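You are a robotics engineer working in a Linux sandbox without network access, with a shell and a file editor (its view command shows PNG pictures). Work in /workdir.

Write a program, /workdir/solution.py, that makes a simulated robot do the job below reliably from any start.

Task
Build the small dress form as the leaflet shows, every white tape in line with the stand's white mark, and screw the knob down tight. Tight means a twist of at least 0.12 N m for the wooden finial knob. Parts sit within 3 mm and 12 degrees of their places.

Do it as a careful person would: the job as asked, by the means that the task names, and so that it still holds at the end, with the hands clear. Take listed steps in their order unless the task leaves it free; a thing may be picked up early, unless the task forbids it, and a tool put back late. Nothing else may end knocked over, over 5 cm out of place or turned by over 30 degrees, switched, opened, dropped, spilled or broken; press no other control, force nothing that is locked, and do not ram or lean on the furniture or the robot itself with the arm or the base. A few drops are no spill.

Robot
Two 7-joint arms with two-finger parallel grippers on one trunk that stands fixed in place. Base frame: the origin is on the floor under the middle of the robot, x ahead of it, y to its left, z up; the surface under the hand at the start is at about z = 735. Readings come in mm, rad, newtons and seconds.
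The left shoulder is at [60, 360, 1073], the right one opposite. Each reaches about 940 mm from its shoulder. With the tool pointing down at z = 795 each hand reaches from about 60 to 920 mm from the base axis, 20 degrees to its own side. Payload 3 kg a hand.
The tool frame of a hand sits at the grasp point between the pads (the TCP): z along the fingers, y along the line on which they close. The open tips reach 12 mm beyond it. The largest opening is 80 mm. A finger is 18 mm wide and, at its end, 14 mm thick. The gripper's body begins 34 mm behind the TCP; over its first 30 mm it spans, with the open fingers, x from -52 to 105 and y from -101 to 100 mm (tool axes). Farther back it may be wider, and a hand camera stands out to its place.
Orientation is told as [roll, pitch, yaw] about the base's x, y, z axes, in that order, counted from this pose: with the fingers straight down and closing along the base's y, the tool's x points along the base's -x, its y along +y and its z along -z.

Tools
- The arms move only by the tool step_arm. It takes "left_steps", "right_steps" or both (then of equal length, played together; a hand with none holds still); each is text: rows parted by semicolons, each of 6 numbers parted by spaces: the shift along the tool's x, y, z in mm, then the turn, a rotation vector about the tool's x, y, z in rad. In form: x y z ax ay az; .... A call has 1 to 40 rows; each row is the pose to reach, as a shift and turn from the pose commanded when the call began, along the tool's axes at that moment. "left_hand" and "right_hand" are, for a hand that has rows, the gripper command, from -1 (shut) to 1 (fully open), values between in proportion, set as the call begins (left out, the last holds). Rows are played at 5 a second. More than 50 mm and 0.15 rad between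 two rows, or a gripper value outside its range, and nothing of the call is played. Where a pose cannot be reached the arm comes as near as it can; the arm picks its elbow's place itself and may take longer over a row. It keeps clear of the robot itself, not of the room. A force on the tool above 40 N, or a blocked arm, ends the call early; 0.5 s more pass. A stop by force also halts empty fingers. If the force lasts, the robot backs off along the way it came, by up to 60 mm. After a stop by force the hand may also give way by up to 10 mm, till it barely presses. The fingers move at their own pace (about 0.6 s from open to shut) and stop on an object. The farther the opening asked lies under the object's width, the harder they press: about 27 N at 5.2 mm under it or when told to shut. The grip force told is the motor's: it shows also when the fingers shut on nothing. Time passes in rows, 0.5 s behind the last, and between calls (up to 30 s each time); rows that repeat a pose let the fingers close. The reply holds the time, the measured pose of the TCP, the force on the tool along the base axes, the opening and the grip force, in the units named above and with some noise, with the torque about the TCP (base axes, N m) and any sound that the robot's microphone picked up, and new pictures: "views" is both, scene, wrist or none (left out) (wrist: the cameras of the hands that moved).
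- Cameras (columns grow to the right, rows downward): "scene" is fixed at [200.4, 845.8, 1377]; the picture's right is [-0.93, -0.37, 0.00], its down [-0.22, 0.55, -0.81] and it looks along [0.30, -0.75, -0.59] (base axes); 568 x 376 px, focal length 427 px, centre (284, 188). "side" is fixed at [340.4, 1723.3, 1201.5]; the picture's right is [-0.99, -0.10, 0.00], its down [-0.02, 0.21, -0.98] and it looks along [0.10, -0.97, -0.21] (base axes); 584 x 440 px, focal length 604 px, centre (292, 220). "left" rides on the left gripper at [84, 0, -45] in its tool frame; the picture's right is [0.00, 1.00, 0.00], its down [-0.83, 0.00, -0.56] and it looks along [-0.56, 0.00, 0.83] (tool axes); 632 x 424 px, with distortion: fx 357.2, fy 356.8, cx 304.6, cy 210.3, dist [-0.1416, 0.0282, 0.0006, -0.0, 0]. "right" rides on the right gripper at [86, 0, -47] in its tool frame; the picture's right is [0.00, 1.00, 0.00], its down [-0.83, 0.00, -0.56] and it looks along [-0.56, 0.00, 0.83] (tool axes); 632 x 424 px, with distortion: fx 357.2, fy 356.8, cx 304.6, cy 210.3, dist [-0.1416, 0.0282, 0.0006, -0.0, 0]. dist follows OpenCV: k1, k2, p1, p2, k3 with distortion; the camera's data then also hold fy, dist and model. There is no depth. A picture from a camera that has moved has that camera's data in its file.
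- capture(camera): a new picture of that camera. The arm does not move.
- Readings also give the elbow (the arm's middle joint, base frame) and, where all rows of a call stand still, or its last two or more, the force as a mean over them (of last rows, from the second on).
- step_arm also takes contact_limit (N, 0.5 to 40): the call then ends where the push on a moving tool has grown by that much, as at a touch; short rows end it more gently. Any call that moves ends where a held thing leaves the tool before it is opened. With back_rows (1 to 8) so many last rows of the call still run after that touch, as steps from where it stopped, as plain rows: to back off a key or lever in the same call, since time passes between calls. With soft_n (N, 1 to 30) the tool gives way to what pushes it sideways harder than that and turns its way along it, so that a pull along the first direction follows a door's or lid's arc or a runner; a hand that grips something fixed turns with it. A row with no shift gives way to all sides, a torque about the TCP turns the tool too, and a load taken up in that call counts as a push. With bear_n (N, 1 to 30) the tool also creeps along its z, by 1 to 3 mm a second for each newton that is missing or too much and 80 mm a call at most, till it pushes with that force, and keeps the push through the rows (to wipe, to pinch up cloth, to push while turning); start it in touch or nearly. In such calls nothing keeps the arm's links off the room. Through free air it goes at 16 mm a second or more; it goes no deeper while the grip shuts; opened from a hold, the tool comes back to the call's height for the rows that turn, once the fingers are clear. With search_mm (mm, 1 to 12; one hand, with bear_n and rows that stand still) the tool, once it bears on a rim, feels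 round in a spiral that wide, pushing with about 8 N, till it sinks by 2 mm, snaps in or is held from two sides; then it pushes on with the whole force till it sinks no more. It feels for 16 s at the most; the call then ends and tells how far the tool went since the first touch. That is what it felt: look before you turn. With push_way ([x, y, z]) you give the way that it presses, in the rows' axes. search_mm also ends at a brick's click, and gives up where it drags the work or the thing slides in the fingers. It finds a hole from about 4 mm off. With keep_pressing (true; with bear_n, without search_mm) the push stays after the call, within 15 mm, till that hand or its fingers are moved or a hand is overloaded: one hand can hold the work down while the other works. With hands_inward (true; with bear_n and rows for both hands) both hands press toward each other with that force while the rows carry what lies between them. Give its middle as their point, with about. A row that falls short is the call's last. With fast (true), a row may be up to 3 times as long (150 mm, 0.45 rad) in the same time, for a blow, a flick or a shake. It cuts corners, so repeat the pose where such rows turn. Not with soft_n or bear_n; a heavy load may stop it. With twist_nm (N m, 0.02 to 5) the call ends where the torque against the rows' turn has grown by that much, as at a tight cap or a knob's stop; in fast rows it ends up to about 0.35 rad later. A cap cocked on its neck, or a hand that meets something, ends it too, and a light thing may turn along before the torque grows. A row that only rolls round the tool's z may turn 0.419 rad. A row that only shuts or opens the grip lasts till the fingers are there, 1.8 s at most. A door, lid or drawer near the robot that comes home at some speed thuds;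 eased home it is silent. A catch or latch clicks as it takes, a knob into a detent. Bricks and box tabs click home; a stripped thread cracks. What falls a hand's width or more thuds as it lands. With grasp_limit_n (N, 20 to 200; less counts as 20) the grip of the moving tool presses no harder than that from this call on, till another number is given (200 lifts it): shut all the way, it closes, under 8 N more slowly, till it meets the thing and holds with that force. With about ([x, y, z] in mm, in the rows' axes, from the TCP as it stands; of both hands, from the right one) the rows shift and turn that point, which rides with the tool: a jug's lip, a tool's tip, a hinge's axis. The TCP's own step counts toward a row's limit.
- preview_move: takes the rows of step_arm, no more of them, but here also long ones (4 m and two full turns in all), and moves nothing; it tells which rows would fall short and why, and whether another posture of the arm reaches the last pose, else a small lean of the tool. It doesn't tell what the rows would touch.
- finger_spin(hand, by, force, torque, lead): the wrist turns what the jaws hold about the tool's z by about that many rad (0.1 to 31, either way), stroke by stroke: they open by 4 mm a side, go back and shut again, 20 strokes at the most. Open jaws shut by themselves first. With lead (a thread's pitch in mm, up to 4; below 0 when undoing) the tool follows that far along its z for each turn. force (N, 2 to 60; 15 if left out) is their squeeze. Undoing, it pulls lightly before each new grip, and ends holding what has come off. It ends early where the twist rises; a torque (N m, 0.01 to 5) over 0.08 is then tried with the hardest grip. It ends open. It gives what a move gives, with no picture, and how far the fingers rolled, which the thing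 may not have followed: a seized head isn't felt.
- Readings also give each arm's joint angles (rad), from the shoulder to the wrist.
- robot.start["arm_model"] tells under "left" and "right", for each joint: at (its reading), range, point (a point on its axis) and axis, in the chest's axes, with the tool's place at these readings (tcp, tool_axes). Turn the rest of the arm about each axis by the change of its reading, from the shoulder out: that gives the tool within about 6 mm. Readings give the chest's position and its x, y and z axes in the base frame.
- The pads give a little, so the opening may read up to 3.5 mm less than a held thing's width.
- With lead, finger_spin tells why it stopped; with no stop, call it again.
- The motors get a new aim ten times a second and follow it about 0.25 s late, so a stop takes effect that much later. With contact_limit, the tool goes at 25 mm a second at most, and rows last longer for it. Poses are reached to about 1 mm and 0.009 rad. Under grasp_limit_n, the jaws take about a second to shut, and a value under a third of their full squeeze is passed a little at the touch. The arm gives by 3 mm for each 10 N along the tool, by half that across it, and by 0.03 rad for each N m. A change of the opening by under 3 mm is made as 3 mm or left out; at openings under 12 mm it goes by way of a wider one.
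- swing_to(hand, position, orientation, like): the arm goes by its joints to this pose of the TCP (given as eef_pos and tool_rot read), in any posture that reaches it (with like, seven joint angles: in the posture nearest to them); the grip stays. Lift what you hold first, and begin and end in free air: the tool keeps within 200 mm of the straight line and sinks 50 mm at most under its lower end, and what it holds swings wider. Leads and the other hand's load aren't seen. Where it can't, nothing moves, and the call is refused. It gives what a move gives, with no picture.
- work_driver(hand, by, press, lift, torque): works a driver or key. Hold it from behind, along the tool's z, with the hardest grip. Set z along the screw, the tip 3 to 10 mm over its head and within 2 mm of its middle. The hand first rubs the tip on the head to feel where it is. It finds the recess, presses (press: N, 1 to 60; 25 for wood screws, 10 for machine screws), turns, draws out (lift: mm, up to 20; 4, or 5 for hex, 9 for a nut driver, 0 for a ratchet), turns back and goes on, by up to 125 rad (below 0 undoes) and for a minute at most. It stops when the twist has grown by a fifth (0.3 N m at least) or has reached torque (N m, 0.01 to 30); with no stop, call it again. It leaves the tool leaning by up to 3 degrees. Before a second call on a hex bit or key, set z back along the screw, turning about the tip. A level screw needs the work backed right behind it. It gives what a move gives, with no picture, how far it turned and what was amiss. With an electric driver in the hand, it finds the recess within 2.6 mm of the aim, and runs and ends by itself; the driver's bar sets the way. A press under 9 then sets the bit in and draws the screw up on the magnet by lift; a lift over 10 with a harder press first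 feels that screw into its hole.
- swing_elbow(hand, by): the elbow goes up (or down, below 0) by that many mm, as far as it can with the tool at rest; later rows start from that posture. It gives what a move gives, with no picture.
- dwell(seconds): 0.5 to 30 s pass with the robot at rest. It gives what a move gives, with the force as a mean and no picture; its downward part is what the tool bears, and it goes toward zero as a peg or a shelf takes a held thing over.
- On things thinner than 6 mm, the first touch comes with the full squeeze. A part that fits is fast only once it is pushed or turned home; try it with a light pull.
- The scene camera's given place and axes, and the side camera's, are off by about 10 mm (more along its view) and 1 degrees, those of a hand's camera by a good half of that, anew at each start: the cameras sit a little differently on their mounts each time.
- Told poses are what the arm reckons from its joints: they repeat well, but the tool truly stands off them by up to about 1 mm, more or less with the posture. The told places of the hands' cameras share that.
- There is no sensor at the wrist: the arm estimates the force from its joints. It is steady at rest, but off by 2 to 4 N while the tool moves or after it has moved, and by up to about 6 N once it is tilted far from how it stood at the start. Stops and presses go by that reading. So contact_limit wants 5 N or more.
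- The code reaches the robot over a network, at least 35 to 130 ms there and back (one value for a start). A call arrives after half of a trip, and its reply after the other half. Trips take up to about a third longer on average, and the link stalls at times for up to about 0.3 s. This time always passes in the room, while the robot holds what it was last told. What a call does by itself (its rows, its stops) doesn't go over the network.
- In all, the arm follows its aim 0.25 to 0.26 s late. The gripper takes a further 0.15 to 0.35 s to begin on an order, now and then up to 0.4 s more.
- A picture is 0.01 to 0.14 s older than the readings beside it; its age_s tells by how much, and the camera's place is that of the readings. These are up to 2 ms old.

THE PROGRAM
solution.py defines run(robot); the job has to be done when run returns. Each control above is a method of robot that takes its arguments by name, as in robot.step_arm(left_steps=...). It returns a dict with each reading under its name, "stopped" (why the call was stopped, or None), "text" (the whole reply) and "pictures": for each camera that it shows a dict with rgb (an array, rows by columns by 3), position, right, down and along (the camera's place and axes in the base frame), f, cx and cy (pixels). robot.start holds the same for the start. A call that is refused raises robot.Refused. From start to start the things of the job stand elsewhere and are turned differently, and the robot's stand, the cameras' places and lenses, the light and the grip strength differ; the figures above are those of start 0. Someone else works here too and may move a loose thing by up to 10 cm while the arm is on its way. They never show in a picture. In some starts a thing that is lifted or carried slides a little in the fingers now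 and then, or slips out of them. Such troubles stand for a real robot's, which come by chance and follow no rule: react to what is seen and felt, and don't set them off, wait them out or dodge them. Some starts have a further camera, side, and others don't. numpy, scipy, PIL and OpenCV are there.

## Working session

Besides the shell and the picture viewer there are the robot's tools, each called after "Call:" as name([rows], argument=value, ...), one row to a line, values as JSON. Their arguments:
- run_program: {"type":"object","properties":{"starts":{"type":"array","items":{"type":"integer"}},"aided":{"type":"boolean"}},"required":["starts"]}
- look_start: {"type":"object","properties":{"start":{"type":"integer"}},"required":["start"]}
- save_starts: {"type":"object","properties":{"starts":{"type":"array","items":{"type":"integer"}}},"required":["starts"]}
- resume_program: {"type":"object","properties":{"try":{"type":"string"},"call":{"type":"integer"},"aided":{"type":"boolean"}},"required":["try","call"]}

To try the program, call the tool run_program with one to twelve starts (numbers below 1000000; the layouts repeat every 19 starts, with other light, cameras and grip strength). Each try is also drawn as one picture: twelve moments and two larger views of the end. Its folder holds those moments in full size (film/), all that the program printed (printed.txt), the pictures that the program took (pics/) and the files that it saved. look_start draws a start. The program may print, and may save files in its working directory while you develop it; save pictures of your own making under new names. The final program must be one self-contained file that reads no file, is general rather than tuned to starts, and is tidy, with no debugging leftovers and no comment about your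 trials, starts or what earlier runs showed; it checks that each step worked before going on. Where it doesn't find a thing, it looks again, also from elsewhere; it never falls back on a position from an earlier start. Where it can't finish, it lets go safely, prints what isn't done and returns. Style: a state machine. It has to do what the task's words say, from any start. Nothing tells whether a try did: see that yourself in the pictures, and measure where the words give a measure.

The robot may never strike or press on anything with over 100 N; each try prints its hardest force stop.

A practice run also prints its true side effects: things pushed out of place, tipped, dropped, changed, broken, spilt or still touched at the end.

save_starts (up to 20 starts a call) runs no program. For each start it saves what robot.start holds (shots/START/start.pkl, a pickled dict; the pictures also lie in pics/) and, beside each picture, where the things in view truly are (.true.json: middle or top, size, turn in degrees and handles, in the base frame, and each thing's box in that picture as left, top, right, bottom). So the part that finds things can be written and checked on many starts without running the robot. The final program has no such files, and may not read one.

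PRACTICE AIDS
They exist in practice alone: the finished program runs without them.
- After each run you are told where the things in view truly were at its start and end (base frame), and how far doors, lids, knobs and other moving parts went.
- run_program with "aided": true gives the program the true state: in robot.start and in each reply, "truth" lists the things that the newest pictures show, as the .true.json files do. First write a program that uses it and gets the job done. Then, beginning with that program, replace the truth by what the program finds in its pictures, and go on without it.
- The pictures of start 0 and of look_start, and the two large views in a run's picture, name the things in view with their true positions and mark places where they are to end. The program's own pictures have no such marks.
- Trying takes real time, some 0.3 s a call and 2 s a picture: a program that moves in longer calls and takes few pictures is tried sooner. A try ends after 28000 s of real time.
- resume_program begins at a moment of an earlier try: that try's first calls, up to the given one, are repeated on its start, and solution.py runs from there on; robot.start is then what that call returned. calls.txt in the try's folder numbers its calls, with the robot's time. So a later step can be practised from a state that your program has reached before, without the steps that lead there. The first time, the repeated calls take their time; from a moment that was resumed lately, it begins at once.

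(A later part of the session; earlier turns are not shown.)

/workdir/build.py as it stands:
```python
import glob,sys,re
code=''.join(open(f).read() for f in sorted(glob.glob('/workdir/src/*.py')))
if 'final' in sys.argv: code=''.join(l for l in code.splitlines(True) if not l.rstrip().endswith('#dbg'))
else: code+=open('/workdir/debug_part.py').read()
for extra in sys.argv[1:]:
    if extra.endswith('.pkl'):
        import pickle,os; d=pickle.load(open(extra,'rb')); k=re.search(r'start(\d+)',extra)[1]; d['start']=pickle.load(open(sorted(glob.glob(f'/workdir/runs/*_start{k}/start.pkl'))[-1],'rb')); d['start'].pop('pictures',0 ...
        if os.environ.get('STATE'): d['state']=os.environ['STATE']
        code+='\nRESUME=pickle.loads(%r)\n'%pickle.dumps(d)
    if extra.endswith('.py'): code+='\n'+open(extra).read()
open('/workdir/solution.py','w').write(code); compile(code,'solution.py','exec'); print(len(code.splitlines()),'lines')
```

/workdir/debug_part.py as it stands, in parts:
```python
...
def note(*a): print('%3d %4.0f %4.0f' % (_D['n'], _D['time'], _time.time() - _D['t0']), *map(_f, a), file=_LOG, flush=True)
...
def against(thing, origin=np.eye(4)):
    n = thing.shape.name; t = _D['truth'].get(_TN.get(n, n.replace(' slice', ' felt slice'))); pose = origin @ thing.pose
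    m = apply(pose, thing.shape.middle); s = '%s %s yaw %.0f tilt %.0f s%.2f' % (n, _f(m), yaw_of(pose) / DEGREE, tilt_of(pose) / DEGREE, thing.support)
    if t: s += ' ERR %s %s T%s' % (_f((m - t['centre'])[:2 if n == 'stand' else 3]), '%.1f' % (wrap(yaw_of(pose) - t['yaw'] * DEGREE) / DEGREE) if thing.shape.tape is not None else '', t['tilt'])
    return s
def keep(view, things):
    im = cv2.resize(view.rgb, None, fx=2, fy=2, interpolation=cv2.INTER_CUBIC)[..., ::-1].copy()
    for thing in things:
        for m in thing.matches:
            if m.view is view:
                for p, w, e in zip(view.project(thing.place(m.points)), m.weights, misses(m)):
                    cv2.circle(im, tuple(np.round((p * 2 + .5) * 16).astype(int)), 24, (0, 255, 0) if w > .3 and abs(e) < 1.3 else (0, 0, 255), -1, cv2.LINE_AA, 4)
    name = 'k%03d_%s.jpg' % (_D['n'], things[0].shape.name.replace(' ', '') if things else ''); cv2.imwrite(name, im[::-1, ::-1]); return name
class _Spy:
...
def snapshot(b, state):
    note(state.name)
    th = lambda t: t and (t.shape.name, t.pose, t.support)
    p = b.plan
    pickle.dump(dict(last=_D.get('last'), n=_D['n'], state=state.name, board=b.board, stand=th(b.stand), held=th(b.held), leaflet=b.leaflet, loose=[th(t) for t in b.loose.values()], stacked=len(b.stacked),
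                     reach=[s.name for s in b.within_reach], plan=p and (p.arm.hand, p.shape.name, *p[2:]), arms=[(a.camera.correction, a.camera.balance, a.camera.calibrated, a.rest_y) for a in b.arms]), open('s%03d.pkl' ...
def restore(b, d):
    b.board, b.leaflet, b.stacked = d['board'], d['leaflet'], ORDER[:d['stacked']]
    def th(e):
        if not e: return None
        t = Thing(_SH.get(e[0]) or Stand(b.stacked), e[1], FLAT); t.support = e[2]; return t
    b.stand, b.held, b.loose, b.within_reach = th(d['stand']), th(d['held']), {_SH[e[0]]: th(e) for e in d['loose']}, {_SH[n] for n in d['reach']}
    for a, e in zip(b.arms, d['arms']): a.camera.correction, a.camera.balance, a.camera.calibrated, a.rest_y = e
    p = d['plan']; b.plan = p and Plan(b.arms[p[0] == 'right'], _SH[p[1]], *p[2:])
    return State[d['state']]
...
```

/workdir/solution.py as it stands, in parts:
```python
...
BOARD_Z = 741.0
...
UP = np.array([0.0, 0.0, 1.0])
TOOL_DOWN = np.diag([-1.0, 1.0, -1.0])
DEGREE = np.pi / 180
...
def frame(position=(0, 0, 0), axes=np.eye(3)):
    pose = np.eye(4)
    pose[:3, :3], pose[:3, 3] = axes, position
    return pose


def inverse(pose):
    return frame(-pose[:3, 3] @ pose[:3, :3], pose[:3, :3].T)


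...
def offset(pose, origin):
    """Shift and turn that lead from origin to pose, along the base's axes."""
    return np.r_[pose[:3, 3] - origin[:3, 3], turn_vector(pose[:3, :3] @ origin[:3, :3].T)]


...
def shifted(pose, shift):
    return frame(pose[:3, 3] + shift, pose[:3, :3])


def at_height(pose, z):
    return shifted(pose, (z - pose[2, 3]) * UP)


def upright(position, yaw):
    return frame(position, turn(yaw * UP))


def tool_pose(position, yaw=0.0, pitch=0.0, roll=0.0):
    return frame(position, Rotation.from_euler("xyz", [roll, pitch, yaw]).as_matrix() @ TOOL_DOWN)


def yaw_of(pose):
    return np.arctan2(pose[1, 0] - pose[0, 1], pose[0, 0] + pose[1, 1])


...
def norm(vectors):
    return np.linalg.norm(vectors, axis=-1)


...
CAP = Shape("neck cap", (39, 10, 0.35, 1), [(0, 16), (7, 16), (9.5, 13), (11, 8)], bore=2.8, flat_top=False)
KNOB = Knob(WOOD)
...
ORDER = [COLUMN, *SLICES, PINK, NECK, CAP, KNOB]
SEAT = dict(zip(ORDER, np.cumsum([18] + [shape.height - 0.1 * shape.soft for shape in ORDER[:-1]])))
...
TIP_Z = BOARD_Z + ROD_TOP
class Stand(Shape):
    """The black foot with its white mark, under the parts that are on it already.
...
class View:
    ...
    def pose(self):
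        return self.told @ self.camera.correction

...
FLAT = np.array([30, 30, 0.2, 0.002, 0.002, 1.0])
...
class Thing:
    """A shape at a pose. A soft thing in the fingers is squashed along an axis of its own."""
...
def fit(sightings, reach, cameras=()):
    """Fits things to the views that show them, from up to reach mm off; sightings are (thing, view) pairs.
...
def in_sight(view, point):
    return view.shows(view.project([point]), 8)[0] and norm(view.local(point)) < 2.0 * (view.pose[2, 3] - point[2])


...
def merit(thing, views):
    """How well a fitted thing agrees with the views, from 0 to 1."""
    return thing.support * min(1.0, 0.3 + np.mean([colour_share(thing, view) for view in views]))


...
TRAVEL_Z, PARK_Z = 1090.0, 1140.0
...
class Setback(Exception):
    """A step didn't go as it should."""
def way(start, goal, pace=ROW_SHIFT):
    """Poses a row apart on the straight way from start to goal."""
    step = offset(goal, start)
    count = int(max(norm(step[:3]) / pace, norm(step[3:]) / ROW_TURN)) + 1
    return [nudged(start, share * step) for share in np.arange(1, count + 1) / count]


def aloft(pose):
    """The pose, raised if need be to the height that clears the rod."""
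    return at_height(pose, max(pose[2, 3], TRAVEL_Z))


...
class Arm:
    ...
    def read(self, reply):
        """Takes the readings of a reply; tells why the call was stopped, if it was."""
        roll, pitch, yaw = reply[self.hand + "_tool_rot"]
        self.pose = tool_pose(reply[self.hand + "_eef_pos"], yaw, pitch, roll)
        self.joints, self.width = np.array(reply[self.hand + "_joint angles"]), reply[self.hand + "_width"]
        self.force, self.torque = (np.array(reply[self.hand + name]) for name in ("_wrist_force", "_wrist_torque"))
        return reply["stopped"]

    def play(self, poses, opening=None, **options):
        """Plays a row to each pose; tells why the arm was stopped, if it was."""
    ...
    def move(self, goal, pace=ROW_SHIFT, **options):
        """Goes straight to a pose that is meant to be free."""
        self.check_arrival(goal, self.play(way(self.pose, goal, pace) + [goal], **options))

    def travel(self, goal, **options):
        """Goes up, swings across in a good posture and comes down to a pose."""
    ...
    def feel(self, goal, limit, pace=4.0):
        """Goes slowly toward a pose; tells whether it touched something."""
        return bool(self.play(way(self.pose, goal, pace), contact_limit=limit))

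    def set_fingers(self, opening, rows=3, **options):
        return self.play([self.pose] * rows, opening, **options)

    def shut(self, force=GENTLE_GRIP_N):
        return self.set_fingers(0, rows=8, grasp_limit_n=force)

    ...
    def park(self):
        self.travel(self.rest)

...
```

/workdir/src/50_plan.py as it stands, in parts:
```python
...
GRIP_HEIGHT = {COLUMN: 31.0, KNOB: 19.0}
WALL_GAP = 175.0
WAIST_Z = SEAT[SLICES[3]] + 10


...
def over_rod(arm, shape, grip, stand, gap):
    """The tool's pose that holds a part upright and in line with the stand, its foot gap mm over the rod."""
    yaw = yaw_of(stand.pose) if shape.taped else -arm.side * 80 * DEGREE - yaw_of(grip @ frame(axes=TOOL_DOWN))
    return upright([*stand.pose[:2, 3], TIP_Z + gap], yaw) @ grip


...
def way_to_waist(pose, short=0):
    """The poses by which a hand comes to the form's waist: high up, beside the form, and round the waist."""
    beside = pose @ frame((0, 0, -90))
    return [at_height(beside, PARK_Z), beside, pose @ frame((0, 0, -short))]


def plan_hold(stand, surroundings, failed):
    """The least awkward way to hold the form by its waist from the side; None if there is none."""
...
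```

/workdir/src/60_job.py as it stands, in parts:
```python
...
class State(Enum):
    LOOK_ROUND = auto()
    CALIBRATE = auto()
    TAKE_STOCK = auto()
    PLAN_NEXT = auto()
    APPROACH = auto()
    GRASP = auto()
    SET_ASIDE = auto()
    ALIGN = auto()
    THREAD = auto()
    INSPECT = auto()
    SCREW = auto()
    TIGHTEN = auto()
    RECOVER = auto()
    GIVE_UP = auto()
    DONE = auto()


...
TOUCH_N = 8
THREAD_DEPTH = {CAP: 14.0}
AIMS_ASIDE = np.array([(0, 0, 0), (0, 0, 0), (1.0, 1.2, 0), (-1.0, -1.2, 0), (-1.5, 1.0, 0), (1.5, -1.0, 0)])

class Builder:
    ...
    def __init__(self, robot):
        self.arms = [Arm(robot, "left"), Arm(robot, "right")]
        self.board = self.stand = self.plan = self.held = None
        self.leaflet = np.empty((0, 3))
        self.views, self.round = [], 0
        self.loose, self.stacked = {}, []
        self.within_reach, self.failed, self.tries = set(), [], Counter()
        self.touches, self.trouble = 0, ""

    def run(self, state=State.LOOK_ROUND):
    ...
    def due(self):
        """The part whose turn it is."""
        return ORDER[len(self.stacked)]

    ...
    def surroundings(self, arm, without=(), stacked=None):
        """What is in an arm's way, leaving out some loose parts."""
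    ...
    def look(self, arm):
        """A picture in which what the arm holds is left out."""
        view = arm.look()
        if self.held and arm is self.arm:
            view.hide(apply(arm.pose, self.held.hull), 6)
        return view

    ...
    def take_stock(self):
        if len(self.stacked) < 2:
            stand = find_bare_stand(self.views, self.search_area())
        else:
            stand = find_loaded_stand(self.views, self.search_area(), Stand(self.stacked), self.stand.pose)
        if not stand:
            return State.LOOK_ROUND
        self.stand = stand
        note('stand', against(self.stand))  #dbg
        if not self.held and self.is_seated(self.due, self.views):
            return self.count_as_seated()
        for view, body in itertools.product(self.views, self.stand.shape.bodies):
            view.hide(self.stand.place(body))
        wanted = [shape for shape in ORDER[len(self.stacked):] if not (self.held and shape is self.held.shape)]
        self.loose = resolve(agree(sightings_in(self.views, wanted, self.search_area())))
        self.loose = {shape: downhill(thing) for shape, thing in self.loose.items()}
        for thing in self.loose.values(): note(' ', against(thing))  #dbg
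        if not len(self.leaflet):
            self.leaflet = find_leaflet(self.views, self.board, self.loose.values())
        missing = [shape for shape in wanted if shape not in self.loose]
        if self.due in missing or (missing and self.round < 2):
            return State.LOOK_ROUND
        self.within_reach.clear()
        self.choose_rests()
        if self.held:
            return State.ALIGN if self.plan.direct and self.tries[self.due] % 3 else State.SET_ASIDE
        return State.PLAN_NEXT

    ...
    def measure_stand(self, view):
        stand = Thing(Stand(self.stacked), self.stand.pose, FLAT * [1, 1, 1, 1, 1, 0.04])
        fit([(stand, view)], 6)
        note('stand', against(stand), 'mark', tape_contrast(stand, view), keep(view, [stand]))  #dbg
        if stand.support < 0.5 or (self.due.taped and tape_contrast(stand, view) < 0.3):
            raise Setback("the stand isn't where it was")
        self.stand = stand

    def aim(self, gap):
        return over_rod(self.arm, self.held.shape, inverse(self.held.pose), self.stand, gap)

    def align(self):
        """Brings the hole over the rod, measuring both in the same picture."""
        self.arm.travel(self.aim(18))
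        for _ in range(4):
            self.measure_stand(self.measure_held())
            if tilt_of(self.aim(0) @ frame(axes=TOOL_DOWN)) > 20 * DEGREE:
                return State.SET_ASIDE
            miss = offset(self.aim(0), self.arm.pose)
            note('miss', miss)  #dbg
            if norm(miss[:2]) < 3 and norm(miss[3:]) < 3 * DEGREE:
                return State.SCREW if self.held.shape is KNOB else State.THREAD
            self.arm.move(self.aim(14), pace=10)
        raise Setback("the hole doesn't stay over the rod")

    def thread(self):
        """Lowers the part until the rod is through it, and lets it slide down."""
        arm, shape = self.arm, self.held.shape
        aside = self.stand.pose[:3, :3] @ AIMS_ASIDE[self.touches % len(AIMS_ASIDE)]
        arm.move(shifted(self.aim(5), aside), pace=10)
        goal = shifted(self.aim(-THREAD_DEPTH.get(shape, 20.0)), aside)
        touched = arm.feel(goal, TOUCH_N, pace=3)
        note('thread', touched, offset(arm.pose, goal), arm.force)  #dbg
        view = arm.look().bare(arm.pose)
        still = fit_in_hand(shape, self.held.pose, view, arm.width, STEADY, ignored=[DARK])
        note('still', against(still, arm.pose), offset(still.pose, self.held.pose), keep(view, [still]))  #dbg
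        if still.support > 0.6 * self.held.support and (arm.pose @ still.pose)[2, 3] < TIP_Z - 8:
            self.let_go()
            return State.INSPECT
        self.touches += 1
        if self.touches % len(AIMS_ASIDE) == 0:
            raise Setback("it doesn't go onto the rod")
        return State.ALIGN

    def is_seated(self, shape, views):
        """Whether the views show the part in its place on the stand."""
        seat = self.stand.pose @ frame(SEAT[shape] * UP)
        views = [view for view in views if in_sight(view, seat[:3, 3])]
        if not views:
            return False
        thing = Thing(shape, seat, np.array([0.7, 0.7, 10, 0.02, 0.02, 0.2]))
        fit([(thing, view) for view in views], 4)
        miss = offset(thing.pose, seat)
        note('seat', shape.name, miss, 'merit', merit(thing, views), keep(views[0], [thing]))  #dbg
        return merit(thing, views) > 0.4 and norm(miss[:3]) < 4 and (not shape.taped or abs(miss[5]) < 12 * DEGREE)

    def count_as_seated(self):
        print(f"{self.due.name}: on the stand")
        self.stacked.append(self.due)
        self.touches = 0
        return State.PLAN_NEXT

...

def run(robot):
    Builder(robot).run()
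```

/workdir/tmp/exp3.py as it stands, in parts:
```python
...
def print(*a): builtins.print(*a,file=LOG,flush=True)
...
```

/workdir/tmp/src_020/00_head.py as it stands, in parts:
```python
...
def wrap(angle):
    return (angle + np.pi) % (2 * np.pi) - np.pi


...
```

View /workdir/start0/pics/000_side.png

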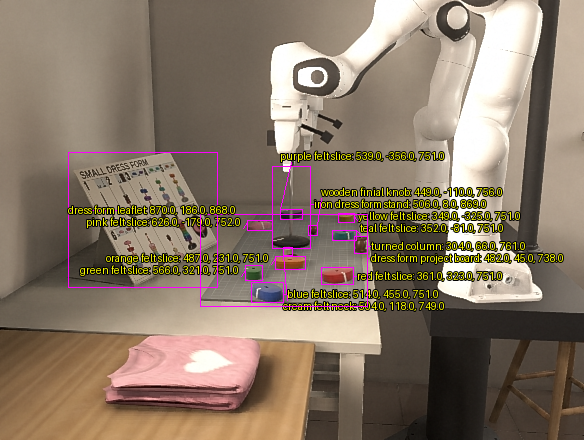

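```bash
cd /workdir; python - <<'E'
p='src/60_job.py'; s=open(p).read()
s=s.replace('''    SCREW = auto()
    TIGHTEN = auto()
''','''    STEADY_FORM = auto()
    SCREW = auto()
    TIGHTEN = auto()
    RELEASE = auto()
''')
s=s.replace('''THREAD_DEPTH = {CAP: 14.0}
''','''# How far below the rod's tip a part's foot is led, and how far it has to get before it is let go.
THREAD_DEPTH = {CAP: (14.0, 8.0), KNOB: (6.0, 2.3)}
STROKE = 150 * DEGREE
SINK_A_STROKE = 0.8 * STROKE / (2 * np.pi)
TIGHT_NM = 0.12
''')
s=s.replace('''        self.board = self.stand = self.plan = self.held = None
''','''        self.board = self.stand = self.plan = self.held = None
        self.holder = self.knob = None
''')
s=s.replace('''        if not self.held and self.is_seated(self.due, self.views):
            return self.count_as_seated()
''','''        if not self.held and self.due_is_on(self.views):
            return self.count_as_on()
''')
s=s.replace('''        stand = Thing(Stand(self.stacked), self.stand.pose, FLAT * [1, 1, 1, 1, 1, 0.04])
''','''        stand = Thing(Stand(self.stacked), at_height(self.stand.pose, BOARD_Z), FLAT * [1, 1, 1, 1, 1, 0.04])
''')
s=s.replace("return State.SCREW if self.held.shape is KNOB else State.THREAD","return State.THREAD")
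s=s.replace('''        goal = shifted(self.aim(-THREAD_DEPTH.get(shape, 20.0)), aside)
        touched = arm.feel(goal, TOUCH_N, pace=3)
''','''        depth, enough = THREAD_DEPTH.get(shape, (20.0, 8.0))
        goal = shifted(self.aim(-depth), aside)
        touched = arm.feel(goal, TOUCH_N, pace=2 if shape is KNOB else 3)
''')
s=s.replace("offset(still.pose, self.held.pose), keep(view, [still]))","offset(still.pose, self.held.pose), 'depth', TIP_Z - (arm.pose @ still.pose)[2, 3], keep(view, [still]))")
s=s.replace("[2, 3] < TIP_Z - 8:","[2, 3] < TIP_Z - enough:")
a=s.index('    def is_seated(self, shape, views):'); b=s.index('def run(robot):')
s=s[:a]+'''    def due_is_on(self, views):
        """Whether the views show the due part in its place; the knob may still be at the top of its thread."""
        shape = self.due
        seat = self.stand.pose @ frame((SEAT[shape] + 3 * (shape is KNOB)) * UP)
        views = [view for view in views if in_sight(view, seat[:3, 3])]
        if not views:
            return False
        thing = Thing(shape, seat, np.array([0.7, 0.7, 10, 0.02, 0.02, 0.2]))
        fit([(thing, view) for view in views], 4)
        miss = offset(thing.pose, seat)
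        note('seat', shape.name, miss, 'merit', merit(thing, views), keep(views[0], [thing]))  #dbg
        return (merit(thing, views) > 0.4 and norm(miss[:3]) < 4 + 2 * (shape is KNOB)
                and (not shape.taped or abs(miss[5]) < 12 * DEGREE))

    def count_as_on(self):
        print(f"{self.due.name}: on the stand")
        self.touches = 0
        if self.due is KNOB:
            return State.STEADY_FORM
        self.stacked.append(self.due)
        return State.PLAN_NEXT

    def inspect(self):
        view = self.arm.look()
        self.arm.park()
        if not self.due_is_on([view]):
            raise Setback("it doesn't show in its place")
        return self.count_as_on()

    # ------------------------------------------------------------ screwing the knob down

    def steady_form(self):
        """Takes the form by its waist, so that it doesn't turn along with the knob."""
        hold = plan_hold(self.stand, {arm: self.surroundings(arm, stacked=ORDER) for arm in self.arms}, self.failed)
        if not hold:
            raise Setback("there is no room to hold the form")
        arm, (high, beside, waist) = hold.arm, way_to_waist(self.stand.pose @ hold.grip)
        note('hold', arm.hand, waist[:3, 2], hold.grip[:3, 2])  #dbg
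        self.failed.append((arm, waist))
        arm.travel(high, opening=80)
        arm.move(beside)
        self.measure_stand(arm.look())
        _, beside, waist = way_to_waist(self.stand.pose @ hold.grip)
        arm.move(beside)
        self.holder = arm
        arm.move(waist, pace=10)
        arm.shut(FULL_GRIP_N)
        note('waist', arm.width, arm.force, arm.torque * 100)  #dbg
        if arm.width < 15:
            raise Setback("the form isn't between the fingers")
        self.knob = Thing(KNOB, self.stand.pose @ frame((SEAT[KNOB] + 4) * UP))
        self.turner.travel(self.over_knob(-STROKE / 2, 25), opening=KNOB.size[0] + 12)
        return State.SCREW

    @property
    def turner(self):
        return next(arm for arm in self.arms if arm is not self.holder)

    def over_knob(self, yaw, rise):
        place = self.knob.pose[:3, 3] + (GRIP_HEIGHT[KNOB] + rise) * UP
        return tool_pose(place, yaw - self.turner.side * OUTWARD_YAW)

    def measure_knob(self):
        """Looks at the knob from two sides and puts the open fingers round it; tells its height over its seat."""
        arm, views = self.turner, []
        for yaw in (-STROKE / 2, STROKE / 2):
            arm.move(self.over_knob(yaw, 25))
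            views.append(arm.look())
        knob = Thing(KNOB, self.knob.pose, np.array([5, 5, 5, 0.01, 0.01, 0.01]))
        fit([(knob, view) for view in views], 5)
        note('knob', against(knob), 'merit', merit(knob, views), 'gap', knob.pose[2, 3] - BOARD_Z - SEAT[KNOB], keep(views[0], [knob]))  #dbg
        if merit(knob, views) < 0.4:
            raise Setback("it doesn't show on top of the form")
        self.knob = knob
        arm.move(self.over_knob(STROKE / 2, 0), pace=8)
        return knob.pose[2, 3] - BOARD_Z - SEAT[KNOB]

    def stroke(self):
        """Turns the knob by a stroke of the wrist and goes back open; tells the twist at the stroke's end."""
        arm = self.turner
        rolls = [upright((0, 0, 0), angle) for angle in np.linspace(0, STROKE, 11)]
        stopped = arm.play([arm.pose] * 3 + [arm.pose @ roll for roll in rolls], 0, grasp_limit_n=FULL_GRIP_N)
        twist, width = arm.torque[2], arm.width
        note('stroke', twist, self.holder.torque[2], width, arm.force, self.holder.force)  #dbg
        arm.set_fingers(KNOB.size[0] + 12, rows=4)
        if stopped or width < 0.7 * KNOB.size[0]:
            raise Setback(stopped or "it is not between the fingers")
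        arm.play([arm.pose @ inverse(roll) for roll in rolls[1:]])
        return twist

    def screw(self):
        """Runs the knob down until it is near the cap."""
        for _ in range(int((self.measure_knob() - 1.5) / SINK_A_STROKE)):
            self.stroke()
        return State.TIGHTEN

    def tighten(self):
        """Turns on well past where the knob meets the cap, until the twist is there stroke after stroke."""
        gap = self.measure_knob()
        if gap > 3.5:
            raise Setback("it doesn't go down")
        twists = [self.stroke() for _ in range(max(4, int((gap + 1.5) / SINK_A_STROKE)))]
        while np.mean(twists[-4:]) < 1.2 * TIGHT_NM:
            if len(twists) == 20:
                raise Setback("it doesn't get tight")
            twists.append(self.stroke())
        print(f"knob: tight at {np.mean(twists[-4:]):.2f} N m")
        return State.RELEASE

    def release(self):
        """Takes both hands away and checks that the form stands complete."""
        arm = self.turner
        self.clear_hands()
        view = arm.look()
        for each in self.arms:
            each.park()
        self.measure_stand(view)
        if not self.due_is_on([view]):
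            raise Setback("it doesn't show in its place")
        print("The dress form is built.")
        return State.DONE

    # ------------------------------------------------------------ when something goes wrong

    def clear_hands(self):
        """Takes the hands up; the one at the form's waist lets go last and backs out first."""
        for arm in sorted(self.arms, key=lambda each: each is self.holder):
            if arm is self.holder:
                arm.set_fingers(80, rows=6)
                high, beside, _ = way_to_waist(arm.pose)
                arm.move(beside, pace=15)
                self.holder = None
                arm.move(high)
            elif arm.pose[2, 3] < TRAVEL_Z - 3:
                arm.play(way(arm.pose, aloft(arm.pose)))

    def recover(self):
        """Takes the hands up and starts looking anew."""
        self.clear_hands()
        for arm in self.arms:
            if not (self.held and arm is self.arm):
                arm.set_fingers(80)
        self.views, self.round = [], 0
        return State.LOOK_ROUND

    def give_up(self):
        print(f"Not done: {self.trouble}. Still off the stand: "
              + ", ".join(shape.name for shape in ORDER[len(self.stacked):]))
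        return State.DONE


'''+s[b:]
open(p,'w').write(s)
p='src/50_plan.py'; s=open(p).read()
s=s.replace("-arm.side * 80 * DEGREE - yaw_of(grip @ frame(axes=TOOL_DOWN))\n    return upright([*stand","-arm.side * OUTWARD_YAW - yaw_of(grip @ frame(axes=TOOL_DOWN))\n    return upright([*stand")
s=s.replace("WALL_GAP = 175.0\n","WALL_GAP = 175.0\nOUTWARD_YAW = 80 * DEGREE\n")
open(p,'w').write(s)
p='debug_part.py'; s=open(p).read()
s=s.replace("stacked=len(b.stacked),","stacked=len(b.stacked), holder=b.holder and b.holder.hand, knob=th(b.knob),")
s=s.replace("    p = d['plan']; b.plan","    b.holder, b.knob = d.get('holder') and b.arms[d['holder'] == 'right'], th(d.get('knob'))\n    p = d['plan']; b.plan")
open(p,'w').write(s)
E
python build.py; grep -n "STEADY\b" solution.py | head
```

```text
1692 lines
747:STEADY = np.array([1.0, 0.6, 0.7, 0.04, 0.025, 0.03])
762:    fit([(thing, view)], 3 if spread is STEADY else 6)
768:    best = fit_in_hand(shape, expected, view, width, STEADY)
1458:        still = fit_in_hand(shape, self.held.pose, view, arm.width, STEADY, ignored=[DARK])
```

```bash
cd /workdir; python build.py runs/014_start0/s284.pkl; head -3 runs/014_start0/calls.txt
```

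```text
1694 lines
1 1.2 s step_arm
2 4.5 s swing_to
3 5.7 s step_arm
```

Call:
resume_program(try="014_start0", call=284, aided=true)

```text
start 0: the program ran to its end; ended at 765 s after 102 calls; force stops 0; side effects: none; picture: runs/021_start0/film.png
truly, at the start (base frame, mm): iron dress form stand middle [506.0, 8.0, 869.0], turned 112.0 degrees; turned column middle [304.0, 66.0, 761.0], turned 7.0 degrees; purple felt slice middle [539.0, -356.0, 751.0], turned 49.0 degrees; blue felt slice middle [514.0, 455.0, 751.0], turned 132.0 degrees; teal felt slice middle [352.0, -81.0, 751.0], turned -143.0 degrees; green felt slice middle [566.0, 321.0, 751.0], turned 99.0 degrees; yellow felt slice middle [349.0, -325.0, 751.0], turned 66.0 degrees; orange felt slice middle [487.0, 231.0, 751.0], turned 9.0 degrees; red felt slice middle [361.0, 323.0, 751.0], turned -137.0 degrees; pink felt slice middle [626.0, -179.0, 752.0], turned -137.0 degrees; cream felt neck middle [504.0, 118.0, 749.0], turned -4.0 degrees; brass neck cap middle [487.0, 162.0, 746.0], turned -101.0 degrees; wooden finial knob middle [449.0, -110.0, 756.0], turned -5.0 degrees; dress form project board middle [482.0, 45.0, 738.0], turned -89.0 degrees; dress form leaflet middle [870.0, 186.0, 868.0], turned -105.0 degrees
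truly, at the end (base frame, mm): iron dress form stand middle [504.0, 7.0, 869.0], turned 111.0 degrees; turned column middle [504.0, 7.0, 779.0], turned 167.0 degrees; purple felt slice middle [503.0, 7.0, 809.0], turned 108.0 degrees; blue felt slice middle [503.0, 6.0, 829.0], turned 110.0 degrees; teal felt slice middle [504.0, 6.0, 849.0], turned 112.0 degrees; green felt slice middle [503.0, 7.0, 869.0], turned 111.0 degrees; yellow felt slice middle [508.0, 8.0, 889.0], turned 109.0 degrees; orange felt slice middle [509.0, 8.0, 909.0], turned 109.0 degrees; red felt slice middle [509.0, 9.0, 929.0], turned 109.0 degrees; pink felt slice middle [506.0, 7.0, 950.0], turned 109.0 degrees; cream felt neck middle [504.0, 7.0, 968.0], turned 27.0 degrees; brass neck cap middle [505.0, 7.0, 982.0], turned -95.0 degrees; wooden finial knob middle [504.0, 7.0, 1003.0], turned 148.0 degrees
knob: on the stand
knob: tight at 0.15 N m
The dress form is built.
```

```bash
cd /workdir; cat runs/021_start0/log.txt | cut -c1-220
```

```text
284  513    2 ALIGN
285  515    3 swing 0.10 [-0.5 0.2 0.5 -0.1 -0.1 -0.3]
287  516    6 held knob [506.5 7.0 1029.8] yaw 20 tilt 0 s0.89 ERR [-0.5 -0.0 -0.2]  T0 slid [-0.4 0.6 -0.4 0.1 0.1 -0.0] 25.80 k287_knob.jpg
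287  516    6 stand stand [504.8 6.4 750.0] yaw 112 tilt 0 s0.78 ERR [-1.2 -1.6] -0.3 T0 mark -0.01 k287_stand.jpg
287  516    6 miss [-1.7 -0.6 -17.3 -0.0 -0.2 -0.2]
287  516    6 THREAD
289  520   11 thread False [0.2 0.9 1.7 0.2 -0.3 -0.3] [-3.5 0.3 5.4]
290  520   12 still knob [505.0 7.1 1008.2] yaw 20 tilt 1 s0.86 ERR [-1.0 -0.9 0.2]  T0 [0.1 -0.1 -0.0 0.1 -0.2 0.0] depth 4.28 k290_knob.jpg
292  524   16 INSPECT
294  526   18 swing 0.01 [-0.3 -0.4 -0.1 0.3 -0.1 0.1]
294  526   18 seat knob [0.1 -0.1 2.7 0.1 0.1 -0.8] merit 0.99 k294_knob.jpg
294  526   18 STEADY_FORM
294  526   18 hold right [-0.4 0.9 -0.0] [1.0 -0.0 -0.0]
295  531   20 swing 0.02 [-0.1 0.1 0.0 -0.0 0.0 0.1]
298  534   24 stand stand [505.0 5.1 749.9] yaw 113 tilt 0 s0.66 ERR [-1.0 -2.9] 0.7 T0 mark 0.56 k298_stand.jpg
301  541   32 waist 29.60 [-1.7 1.4 -0.7] [-11.0 1.0 -63.0]
302  544   43 swing 0.16 [0.8 1.1 -0.4 -0.0 -0.2 0.2]
303  546   48 SCREW
307  552   73 knob knob [505.6 8.0 1008.3] yaw 113 tilt 0 s0.87 ERR [0.6 1.0 0.3]  T0 merit 0.87 gap 5.74 k307_knob.jpg
309  557   99 stroke 0.04 -0.63 25.80 [0.4 0.1 1.7] [-1.7 1.4 -0.7]
312  565  135 stroke 0.11 -0.63 26.20 [1.5 0.8 1.6] [-1.7 1.4 -0.7]
315  574  169 stroke 0.01 -0.63 26.20 [0.7 1.4 1.8] [-1.7 1.4 -0.7]
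318  583  204 stroke 0.08 -0.63 25.80 [0.7 0.4 1.9] [-1.7 1.4 -0.7]
321  592  243 stroke 0.14 -0.63 26.20 [1.6 -1.1 1.7] [-1.7 1.4 -0.7]
324  601  283 stroke -0.08 -0.63 26.20 [-3.2 -0.9 2.1] [-1.7 1.4 -0.7]
327  610  327 stroke 0.10 -0.63 25.80 [-1.8 -1.9 2.2] [-1.7 1.4 -0.7]
330  618  361 stroke 0.09 -0.63 26.20 [-2.7 -0.6 3.0] [-1.7 1.4 -0.7]
333  627  400 stroke -0.03 -0.63 25.80 [-0.6 -1.7 3.2] [-1.7 1.4 -0.7]
336  635  433 stroke 0.15 -0.63 25.80 [-3.7 -0.5 4.2] [-1.7 1.4 -0.7]
339  643  466 stroke 0.00 -0.63 26.20 [-1.2 -1.4 2.3] [-1.7 1.4 -0.7]
342  651  500 stroke -0.06 -0.63 25.80 [-3.6 -1.5 2.9] [-1.7 1.4 -0.7]
344  656  522 TIGHTEN
348  666  558 knob knob [504.4 7.8 1004.2] yaw 113 tilt 1 s0.90 ERR [0.4 0.8 0.2]  T0 merit 0.90 gap 1.62 k348_knob.jpg
350  671  580 stroke 0.14 -0.63 25.50 [-0.5 -0.3 3.0] [-1.7 1.4 -0.7]
353  679  610 stroke 0.04 -0.63 26.20 [-0.5 0.7 3.1] [-1.7 1.4 -0.7]
356  688  649 stroke 0.03 -0.63 25.80 [0.6 0.5 2.1] [-1.7 1.4 -0.7]
359  697  690 stroke 0.05 -0.63 25.80 [-0.5 -0.6 2.1] [-1.7 1.4 -0.7]
362  705  728 stroke 0.12 -0.63 26.20 [1.2 0.8 1.8] [-1.7 1.4 -0.7]
365  713  763 stroke 0.02 -0.63 25.80 [0.8 -0.5 2.2] [-1.7 1.4 -0.7]
368  721  803 stroke 0.13 -0.63 26.20 [-0.3 1.2 1.8] [-1.7 1.4 -0.7]
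371  729  837 stroke 0.16 -0.63 26.20 [2.9 -0.4 2.0] [-1.7 1.4 -0.7]
374  738  873 stroke 0.14 -0.63 26.20 [2.0 -1.3 1.9] [-1.7 1.4 -0.7]
377  746  910 stroke 0.16 -0.63 26.20 [1.5 -0.5 2.4] [-1.7 1.4 -0.7]
379  750  929 RELEASE
385  761  948 swing 0.03 [-0.3 -0.4 -0.1 0.2 0.0 0.1]
386  765  951 swing 0.01 [0.1 0.5 -0.5 -0.0 0.1 0.0]
386  765  951 stand stand [505.1 7.3 750.0] yaw 109 tilt 0 s0.75 ERR [1.1 0.3] -1.5 T0 mark 0.01 k386_stand.jpg
386  765  952 seat knob [-0.2 -0.0 -3.2 -0.1 -0.1 -0.7] merit 0.96 k386_knob.jpg
386  765  952 end
```

View /workdir/runs/021_start0/film.png

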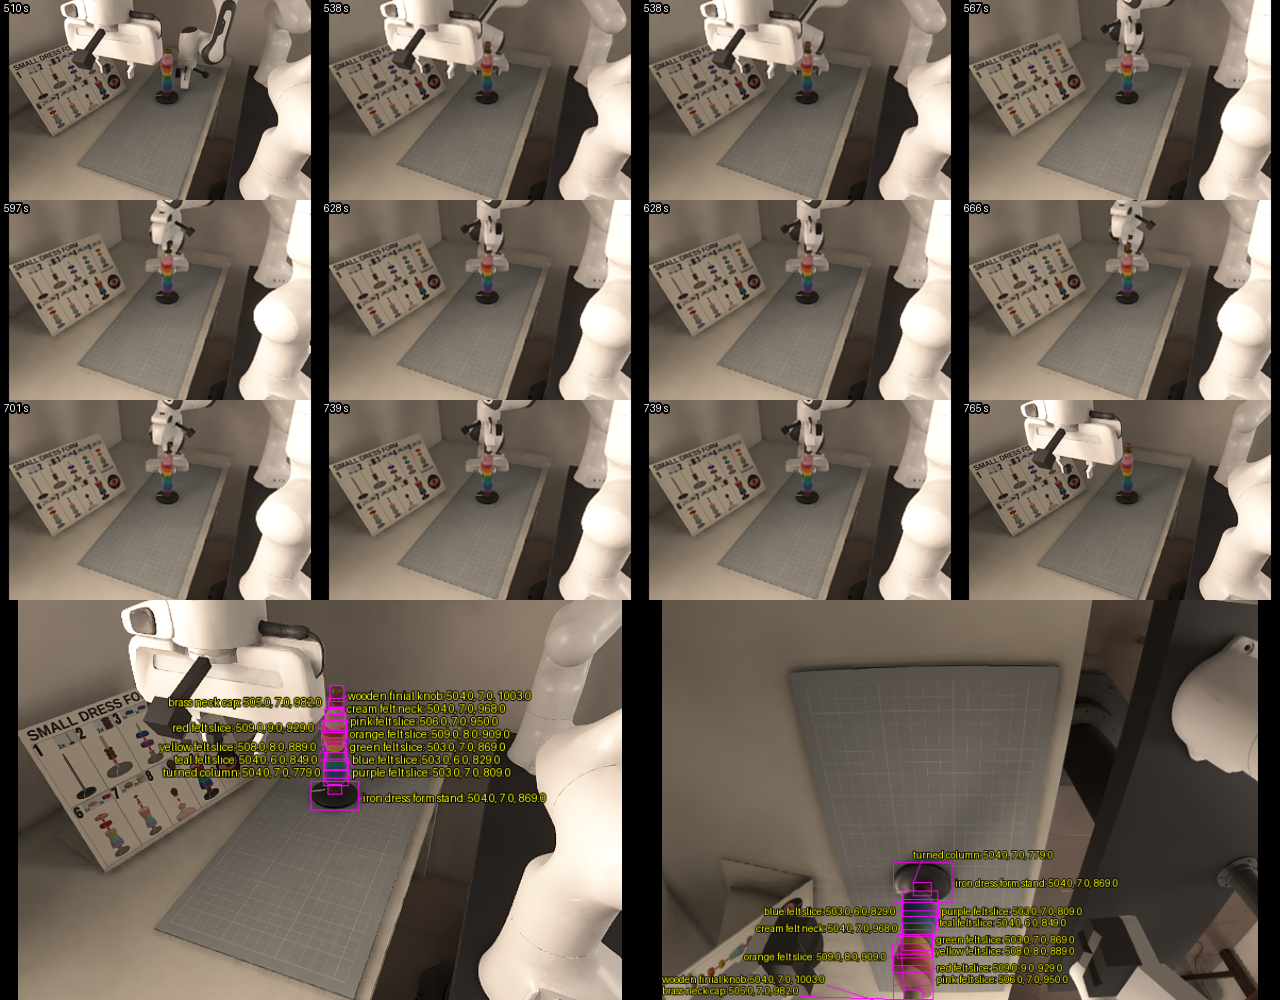

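```bash
cd /workdir; python - <<'E'
import re
t=open('runs/021_start0/texts.txt').read()
for blk in re.split(r'\n(?=\d+ (?:step_arm|swing_to|capture) )',t):
    n=int(blk.split()[0])
    if n>=301 and 'step_arm' in blk[:20]:
        g=lambda k:(re.search(k+r': (.*)',blk) or [0,''])[1]
        kind='SHUT' if "left_hand': -1" in blk else 'open' if 'left_hand' in blk.split('\n')[0] else 'move'
        if n>=345 or kind=='SHUT': print(n,kind,'L',g('left_wrist_torque'),g('left_gripper_force'),'R',g('right_wrist_torque'),g('right_wrist_force'),g('right_tool_rot'),g('right_eef_pos'))
E
grep -A25 '^377 ' runs/021_start0/texts.txt | cut -c1-300
```

```text
309 SHUT L [0.03, 0.0, 0.04] 26.9 R [-0.29, -0.14, -0.82] [-2.0, -1.1, -0.3] [0.131, 1.548, -1.044] [512.0, -10.0, 868.8]
312 SHUT L [-0.19, 0.14, 0.11] 27.0 R [-0.3, 0.0, -0.63] [-0.5, 2.1, -0.7] [0.175, 1.548, -1.0] [511.7, -10.2, 868.7]
315 SHUT L [-0.14, 0.17, 0.01] 26.5 R [-0.43, -0.07, -0.71] [-0.3, 0.8, 0.4] [-0.012, 1.55, -1.187] [511.8, -10.1, 868.8]
318 SHUT L [-0.16, 0.04, 0.08] 27.1 R [-0.27, -0.1, -0.83] [-1.7, -0.8, 0.4] [0.023, 1.55, -1.15] [511.5, -10.0, 868.8]
321 SHUT L [-0.01, 0.08, 0.14] 27.1 R [-0.24, 0.06, -0.55] [-0.1, 0.5, 0.0] [-0.145, 1.55, -1.317] [511.5, -10.0, 868.9]
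324 SHUT L [0.03, 0.0, -0.08] 26.4 R [-0.2, 0.17, -0.37] [-0.2, 1.6, -0.3] [-0.293, 1.55, -1.466] [511.4, -10.1, 868.9]
327 SHUT L [-0.01, -0.02, 0.1] 27.7 R [-0.14, 0.33, -0.57] [-0.8, 0.9, -1.3] [-0.473, 1.55, -1.644] [511.3, -10.2, 868.9]
330 SHUT L [-0.36, 0.06, 0.09] 27.1 R [-0.2, 0.39, -0.53] [-1.0, 1.3, -1.8] [-0.49, 1.548, -1.661] [511.2, -10.2, 868.8]
333 SHUT L [-0.06, 0.16, -0.03] 27.3 R [-0.14, 0.28, -0.45] [-0.8, 0.9, -2.1] [-0.504, 1.548, -1.676] [511.1, -10.2, 868.8]
336 SHUT L [-0.14, -0.14, 0.15] 26.9 R [-0.14, 0.33, -0.7] [-2.8, -0.5, -1.9] [-0.52, 1.548, -1.691] [511.1, -10.2, 868.8]
339 SHUT L [-0.19, 0.08, 0.0] 27.2 R [-0.24, 0.26, -0.72] [-2.0, 0.2, -1.6] [-0.504, 1.548, -1.676] [511.1, -10.0, 868.8]
342 SHUT L [-0.03, 0.15, -0.06] 26.9 R [-0.19, 0.2, -0.68] [-1.9, 0.0, -1.1] [-0.534, 1.548, -1.705] [511.2, -10.1, 868.8]
345 move L [-0.03, -0.05, 0.06] 0.1 R [-0.24, 0.17, -0.63] [-3.4, -0.3, -0.2] [-0.482, 1.548, -1.651] [510.9, -10.2, 868.8]
347 move L [-0.01, 0.13, -0.01] 0.1 R [-0.28, 0.16, -0.65] [-3.4, -0.4, 0.1] [-0.475, 1.548, -1.644] [510.9, -10.2, 868.8]
349 move L [0.02, 0.0, 0.15] 0.1 R [-0.29, 0.16, -0.65] [-3.4, -0.3, 0.3] [-0.478, 1.548, -1.649] [510.9, -10.2, 868.8]
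350 SHUT L [0.03, -0.02, 0.14] 27.6 R [-0.3, 0.17, -0.66] [-3.1, -0.5, 0.1] [-0.504, 1.548, -1.674] [511.0, -10.1, 868.8]
351 open L [-0.08, 0.03, 0.07] 0.1 R [-0.28, 0.12, -0.65] [-3.1, -1.0, 0.2] [-0.44, 1.548, -1.611] [510.9, -10.1, 868.8]
352 move L [-0.15, 0.16, -0.05] 0.1 R [-0.28, 0.13, -0.66] [-3.2, -0.6, 0.3] [-0.453, 1.548, -1.623] [510.9, -10.2, 868.8]
353 SHUT L [-0.15, -0.02, 0.04] 27.5 R [-0.35, 0.13, -0.66] [-2.4, -1.1, -0.1] [-0.443, 1.548, -1.612] [511.0, -10.2, 868.8]
354 open L [-0.17, -0.01, 0.06] 0.0 R [-0.34, 0.1, -0.64] [-3.1, -1.4, 0.3] [-0.445, 1.548, -1.615] [510.9, -10.2, 868.8]
355 move L [-0.2, 0.06, 0.09] 0.1 R [-0.34, 0.1, -0.64] [-3.1, -1.4, 0.2] [-0.448, 1.548, -1.618] [510.9, -10.2, 868.8]
356 SHUT L [-0.09, 0.12, 0.03] 27.2 R [-0.38, 0.1, -0.63] [-2.8, -1.4, 0.8] [-0.447, 1.548, -1.616] [511.0, -10.2, 868.8]
357 open L [-0.01, -0.18, 0.02] 0.1 R [-0.41, 0.09, -0.64] [-3.1, -1.2, 1.2] [-0.442, 1.548, -1.611] [510.9, -10.2, 868.8]
358 move L [-0.07, 0.03, 0.03] 0.0 R [-0.4, 0.09, -0.63] [-3.0, -1.2, 0.8] [-0.454, 1.548, -1.623] [510.9, -10.2, 868.8]
359 SHUT L [0.02, -0.01, 0.05] 26.8 R [-0.39, 0.14, -0.68] [-3.1, -1.2, 0.6] [-0.473, 1.548, -1.643] [511.0, -10.2, 868.8]
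360 open L [0.01, -0.03, 0.03] 0.0 R [-0.39, 0.12, -0.66] [-3.4, -1.2, 0.7] [-0.452, 1.548, -1.621] [510.9, -10.2, 868.8]
361 move L [-0.06, 0.22, 0.13] 0.1 R [-0.39, 0.12, -0.67] [-3.5, -1.3, 0.6] [-0.449, 1.548, -1.618] [510.9, -10.2, 868.8]
362 SHUT L [-0.18, 0.15, 0.12] 27.3 R [-0.39, 0.15, -0.69] [-3.7, -1.3, 0.7] [-0.471, 1.548, -1.642] [510.9, -10.2, 868.7]
363 open L [-0.17, 0.12, 0.13] 0.0 R [-0.39, 0.15, -0.67] [-3.4, -1.0, 0.7] [-0.455, 1.548, -1.627] [510.9, -10.2, 868.8]
364 move L [0.05, 0.1, 0.1] 0.0 R [-0.4, 0.13, -0.66] [-3.3, -1.0, 0.8] [-0.466, 1.548, -1.635] [510.9, -10.2, 868.8]
365 SHUT L [0.07, 0.15, 0.02] 27.3 R [-0.36, 0.17, -0.73] [-3.7, -1.4, 0.2] [-0.456, 1.548, -1.627] [510.9, -10.2, 868.7]
366 open L [0.07, 0.13, 0.01] 0.0 R [-0.38, 0.17, -0.72] [-4.0, -1.6, 0.7] [-0.463, 1.548, -1.634] [510.9, -10.2, 868.8]
367 move L [-0.03, 0.11, 0.11] 0.0 R [-0.37, 0.18, -0.73] [-4.1, -1.4, 0.4] [-0.461, 1.548, -1.63] [510.8, -10.2, 868.8]
368 SHUT L [-0.38, -0.01, 0.13] 27.2 R [-0.32, 0.22, -0.75] [-4.3, -3.1, -0.5] [-0.494, 1.55, -1.667] [510.7, -10.5, 868.7]
369 open L [-0.39, -0.01, 0.01] 0.1 R [-0.3, 0.25, -0.72] [-3.9, -2.9, -1.2] [-0.497, 1.55, -1.67] [510.7, -10.4, 868.8]
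370 move L [0.05, -0.01, 0.04] 0.0 R [-0.36, 0.24, -0.7] [-4.1, -2.8, -0.8] [-0.501, 1.55, -1.672] [510.7, -10.4, 868.7]
371 SHUT L [0.01, 0.25, 0.16] 26.9 R [-0.09, 0.26, -0.82] [-5.6, -2.3, -1.3] [-0.494, 1.55, -1.666] [510.7, -10.4, 868.7]
372 open L [0.0, 0.2, 0.04] 0.0 R [-0.08, 0.29, -0.83] [-4.6, -1.9, -2.0] [-0.515, 1.548, -1.688] [510.8, -10.3, 868.8]
373 move L [-0.23, -0.05, -0.01] 0.0 R [-0.1, 0.27, -0.81] [-4.8, -1.7, -1.6] [-0.503, 1.548, -1.674] [510.8, -10.3, 868.7]
374 SHUT L [0.12, 0.36, 0.14] 26.9 R [-0.23, 0.28, -0.73] [-3.7, -0.9, -1.0] [-0.529, 1.55, -1.703] [510.9, -10.5, 868.7]
375 open L [0.13, 0.39, 0.05] 0.1 R [-0.24, 0.24, -0.78] [-3.7, -0.5, -0.7] [-0.491, 1.55, -1.663] [510.9, -10.4, 868.8]
376 move L [0.02, 0.0, 0.06] 0.1 R [-0.27, 0.24, -0.76] [-3.5, -0.3, -0.6] [-0.513, 1.55, -1.686] [510.9, -10.4, 868.7]
377 SHUT L [-0.01, 0.16, 0.16] 27.2 R [-0.21, 0.33, -1.04] [-4.9, -1.0, -1.3] [-0.501, 1.55, -1.676] [511.0, -10.6, 868.7]
378 open L [-0.02, 0.17, 0.08] 0.0 R [-0.21, 0.32, -0.95] [-4.0, -0.7, -1.2] [-0.517, 1.55, -1.689] [511.0, -10.5, 868.7]
379 move L [-0.03, 0.12, 0.01] 0.2 R [-0.2, 0.32, -0.95] [-4.3, -0.7, -1.8] [-0.506, 1.55, -1.679] [511.0, -10.4, 868.7]
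380 move L [-0.11, -0.06, 0.11] 0.0 R [-0.12, 0.36, -0.93] [-5.2, -1.0, -2.1] [-0.503, 1.548, -1.676] [511.1, -10.3, 868.7]
381 move L [-0.08, -0.03, -0.02] 0.1 R [-0.04, -0.05, -0.58] [-4.2, -0.3, -2.3] [-0.054, 1.552, -1.227] [510.9, -10.2, 868.6]
382 move L [-0.05, -0.03, -0.02] 0.1 R [-0.12, -0.04, -0.58] [-4.1, -2.4, -2.2] [-0.049, 1.553, -1.222] [545.6, -92.9, 871.2]
383 move L [-0.08, 0.04, -0.02] 0.1 R [-0.32, -0.08, -0.38] [-3.4, -0.7, -0.5] [-0.06, 1.552, -1.234] [545.3, -92.4, 1139.9]
377 step_arm {'left_steps': '14 rows, last  0.00000 0.00000 0.00000 0.00000 0.00000 2.61799', 'grasp_limit_n': 200, 'left_hand': -1.0} 
 time: 745.6
left_eef_pos: [505.0, 7.3, 1007.6]
left_tool_rot: [0.0, 0.002, -2.705]
left_wrist_force: [1.5, -0.5, 2.4]
left_wrist_torque: [-0.01, 0.16, 0.16]
left_width: 26.2
left_gripper_force: 27.2
left_joint angles: [0.335, 0.133, 0.344, 2.08, -0.058, 0.934, -1.993]
left_elbow: [163.0, 295.2, 1376.0]
right_eef_pos: [511.0, -10.6, 868.7]
right_tool_rot: [-0.501, 1.55, -1.676]
right_wrist_force: [-4.9, -1.0, -1.3]
right_wrist_torque: [-0.21, 0.33, -1.04]
right_width: 29.6
right_gripper_force: 25.8
right_joint angles: [0.19, 0.717, 0.103, 1.965, 1.417, 1.552, 0.476]
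right_elbow: [323.0, -301.1, 1257.0]
left joints allow a turn about the tool's z of: [1.571, -4.014]
chest position: [0.0, 0.1, 1072.8]
chest axes: [[1.0, 0.0, 0.0], [0.0, 1.0, 0.0], [0.0, 0.0, 1.0]]
378 step_arm {'left_steps': '4 rows, last  0.00000 0.00000 0.00000 0.00000 0.00000 0.00000', 'left_hand': -0.030000000000000027} 
 time: 747.1
left_eef_pos: [504.9, 7.2, 1007.6]
left_tool_rot: [0.0, 0.002, -2.703]
left_wrist_force: [1.0, -0.2, 2.4]
```

```bash
cd /workdir; cat > tmp/x_knob2.py <<'E'
def tr(b):
    b.turner.look()
    T=_D['truth']; t=T['wooden finial knob']; s=T['iron dress form stand']
    r=t['yaw']-s['yaw']; b.rel=b.rel+wrap((r-b.rel)*DEGREE)/DEGREE
    return 'rel %.0f stand %s %s tilt %s knob %s %s'%(b.rel,s['centre'],s['yaw'],s['tilt'],t['centre'],[(T[n]['centre'][2],T[n]['yaw']) for n in ('green felt slice','pink felt slice','cream felt neck','brass neck cap')])
def st(b,label,angle,step,o=0,l=200,**kw):
    arm=b.turner; home=arm.pose
    arm.set_fingers(o,rows=5,grasp_limit_n=l); f=_D['last'][arm.hand+'_gripper_force']; t0=arm.torque[2]; y0=arm.pose
    s=arm.play([arm.pose@upright((0,0,0),a*DEGREE) for a in np.arange(step,angle+np.sign(angle)*.1,step)],**kw); t1=arm.torque[2]
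    got=offset(inverse(y0)@arm.pose,np.eye(4))[5]/DEGREE
    arm.set_fingers(38.8,rows=4); t2=arm.torque[2]
    note(label,'grip',f,'rolled',got,'T',t0,t1,t2,bool(s),tr(b))
    arm.move(home)
def experiment(b):
    arm=b.turner; b.rel=0; note(tr(b))
    arm.move(b.over_knob(STROKE/4,0))
    for i in range(2): st(b,'fast',90,15)
    for i in range(2): st(b,'slow',30,3)
    for tw in (0.12,0.2,0.3): st(b,'twist%.2f'%tw,40,4,twist_nm=tw)
    for o,l in ((26.3,200),(25.2,200),(24.3,200),(0,20),(0,200)):
        st(b,'back',-30,-3,o,l)
    for i in range(3): st(b,'slow',30,3)
E
python build.py runs/021_start0/s379.pkl tmp/x_knob2.py; wc -l runs/021_start0/calls.txt; tail -3 runs/021_start0/calls.txt
```

```text
1717 lines
386 runs/021_start0/calls.txt
384 757.1 s capture
385 761.2 s swing_to
386 765.4 s swing_to
```

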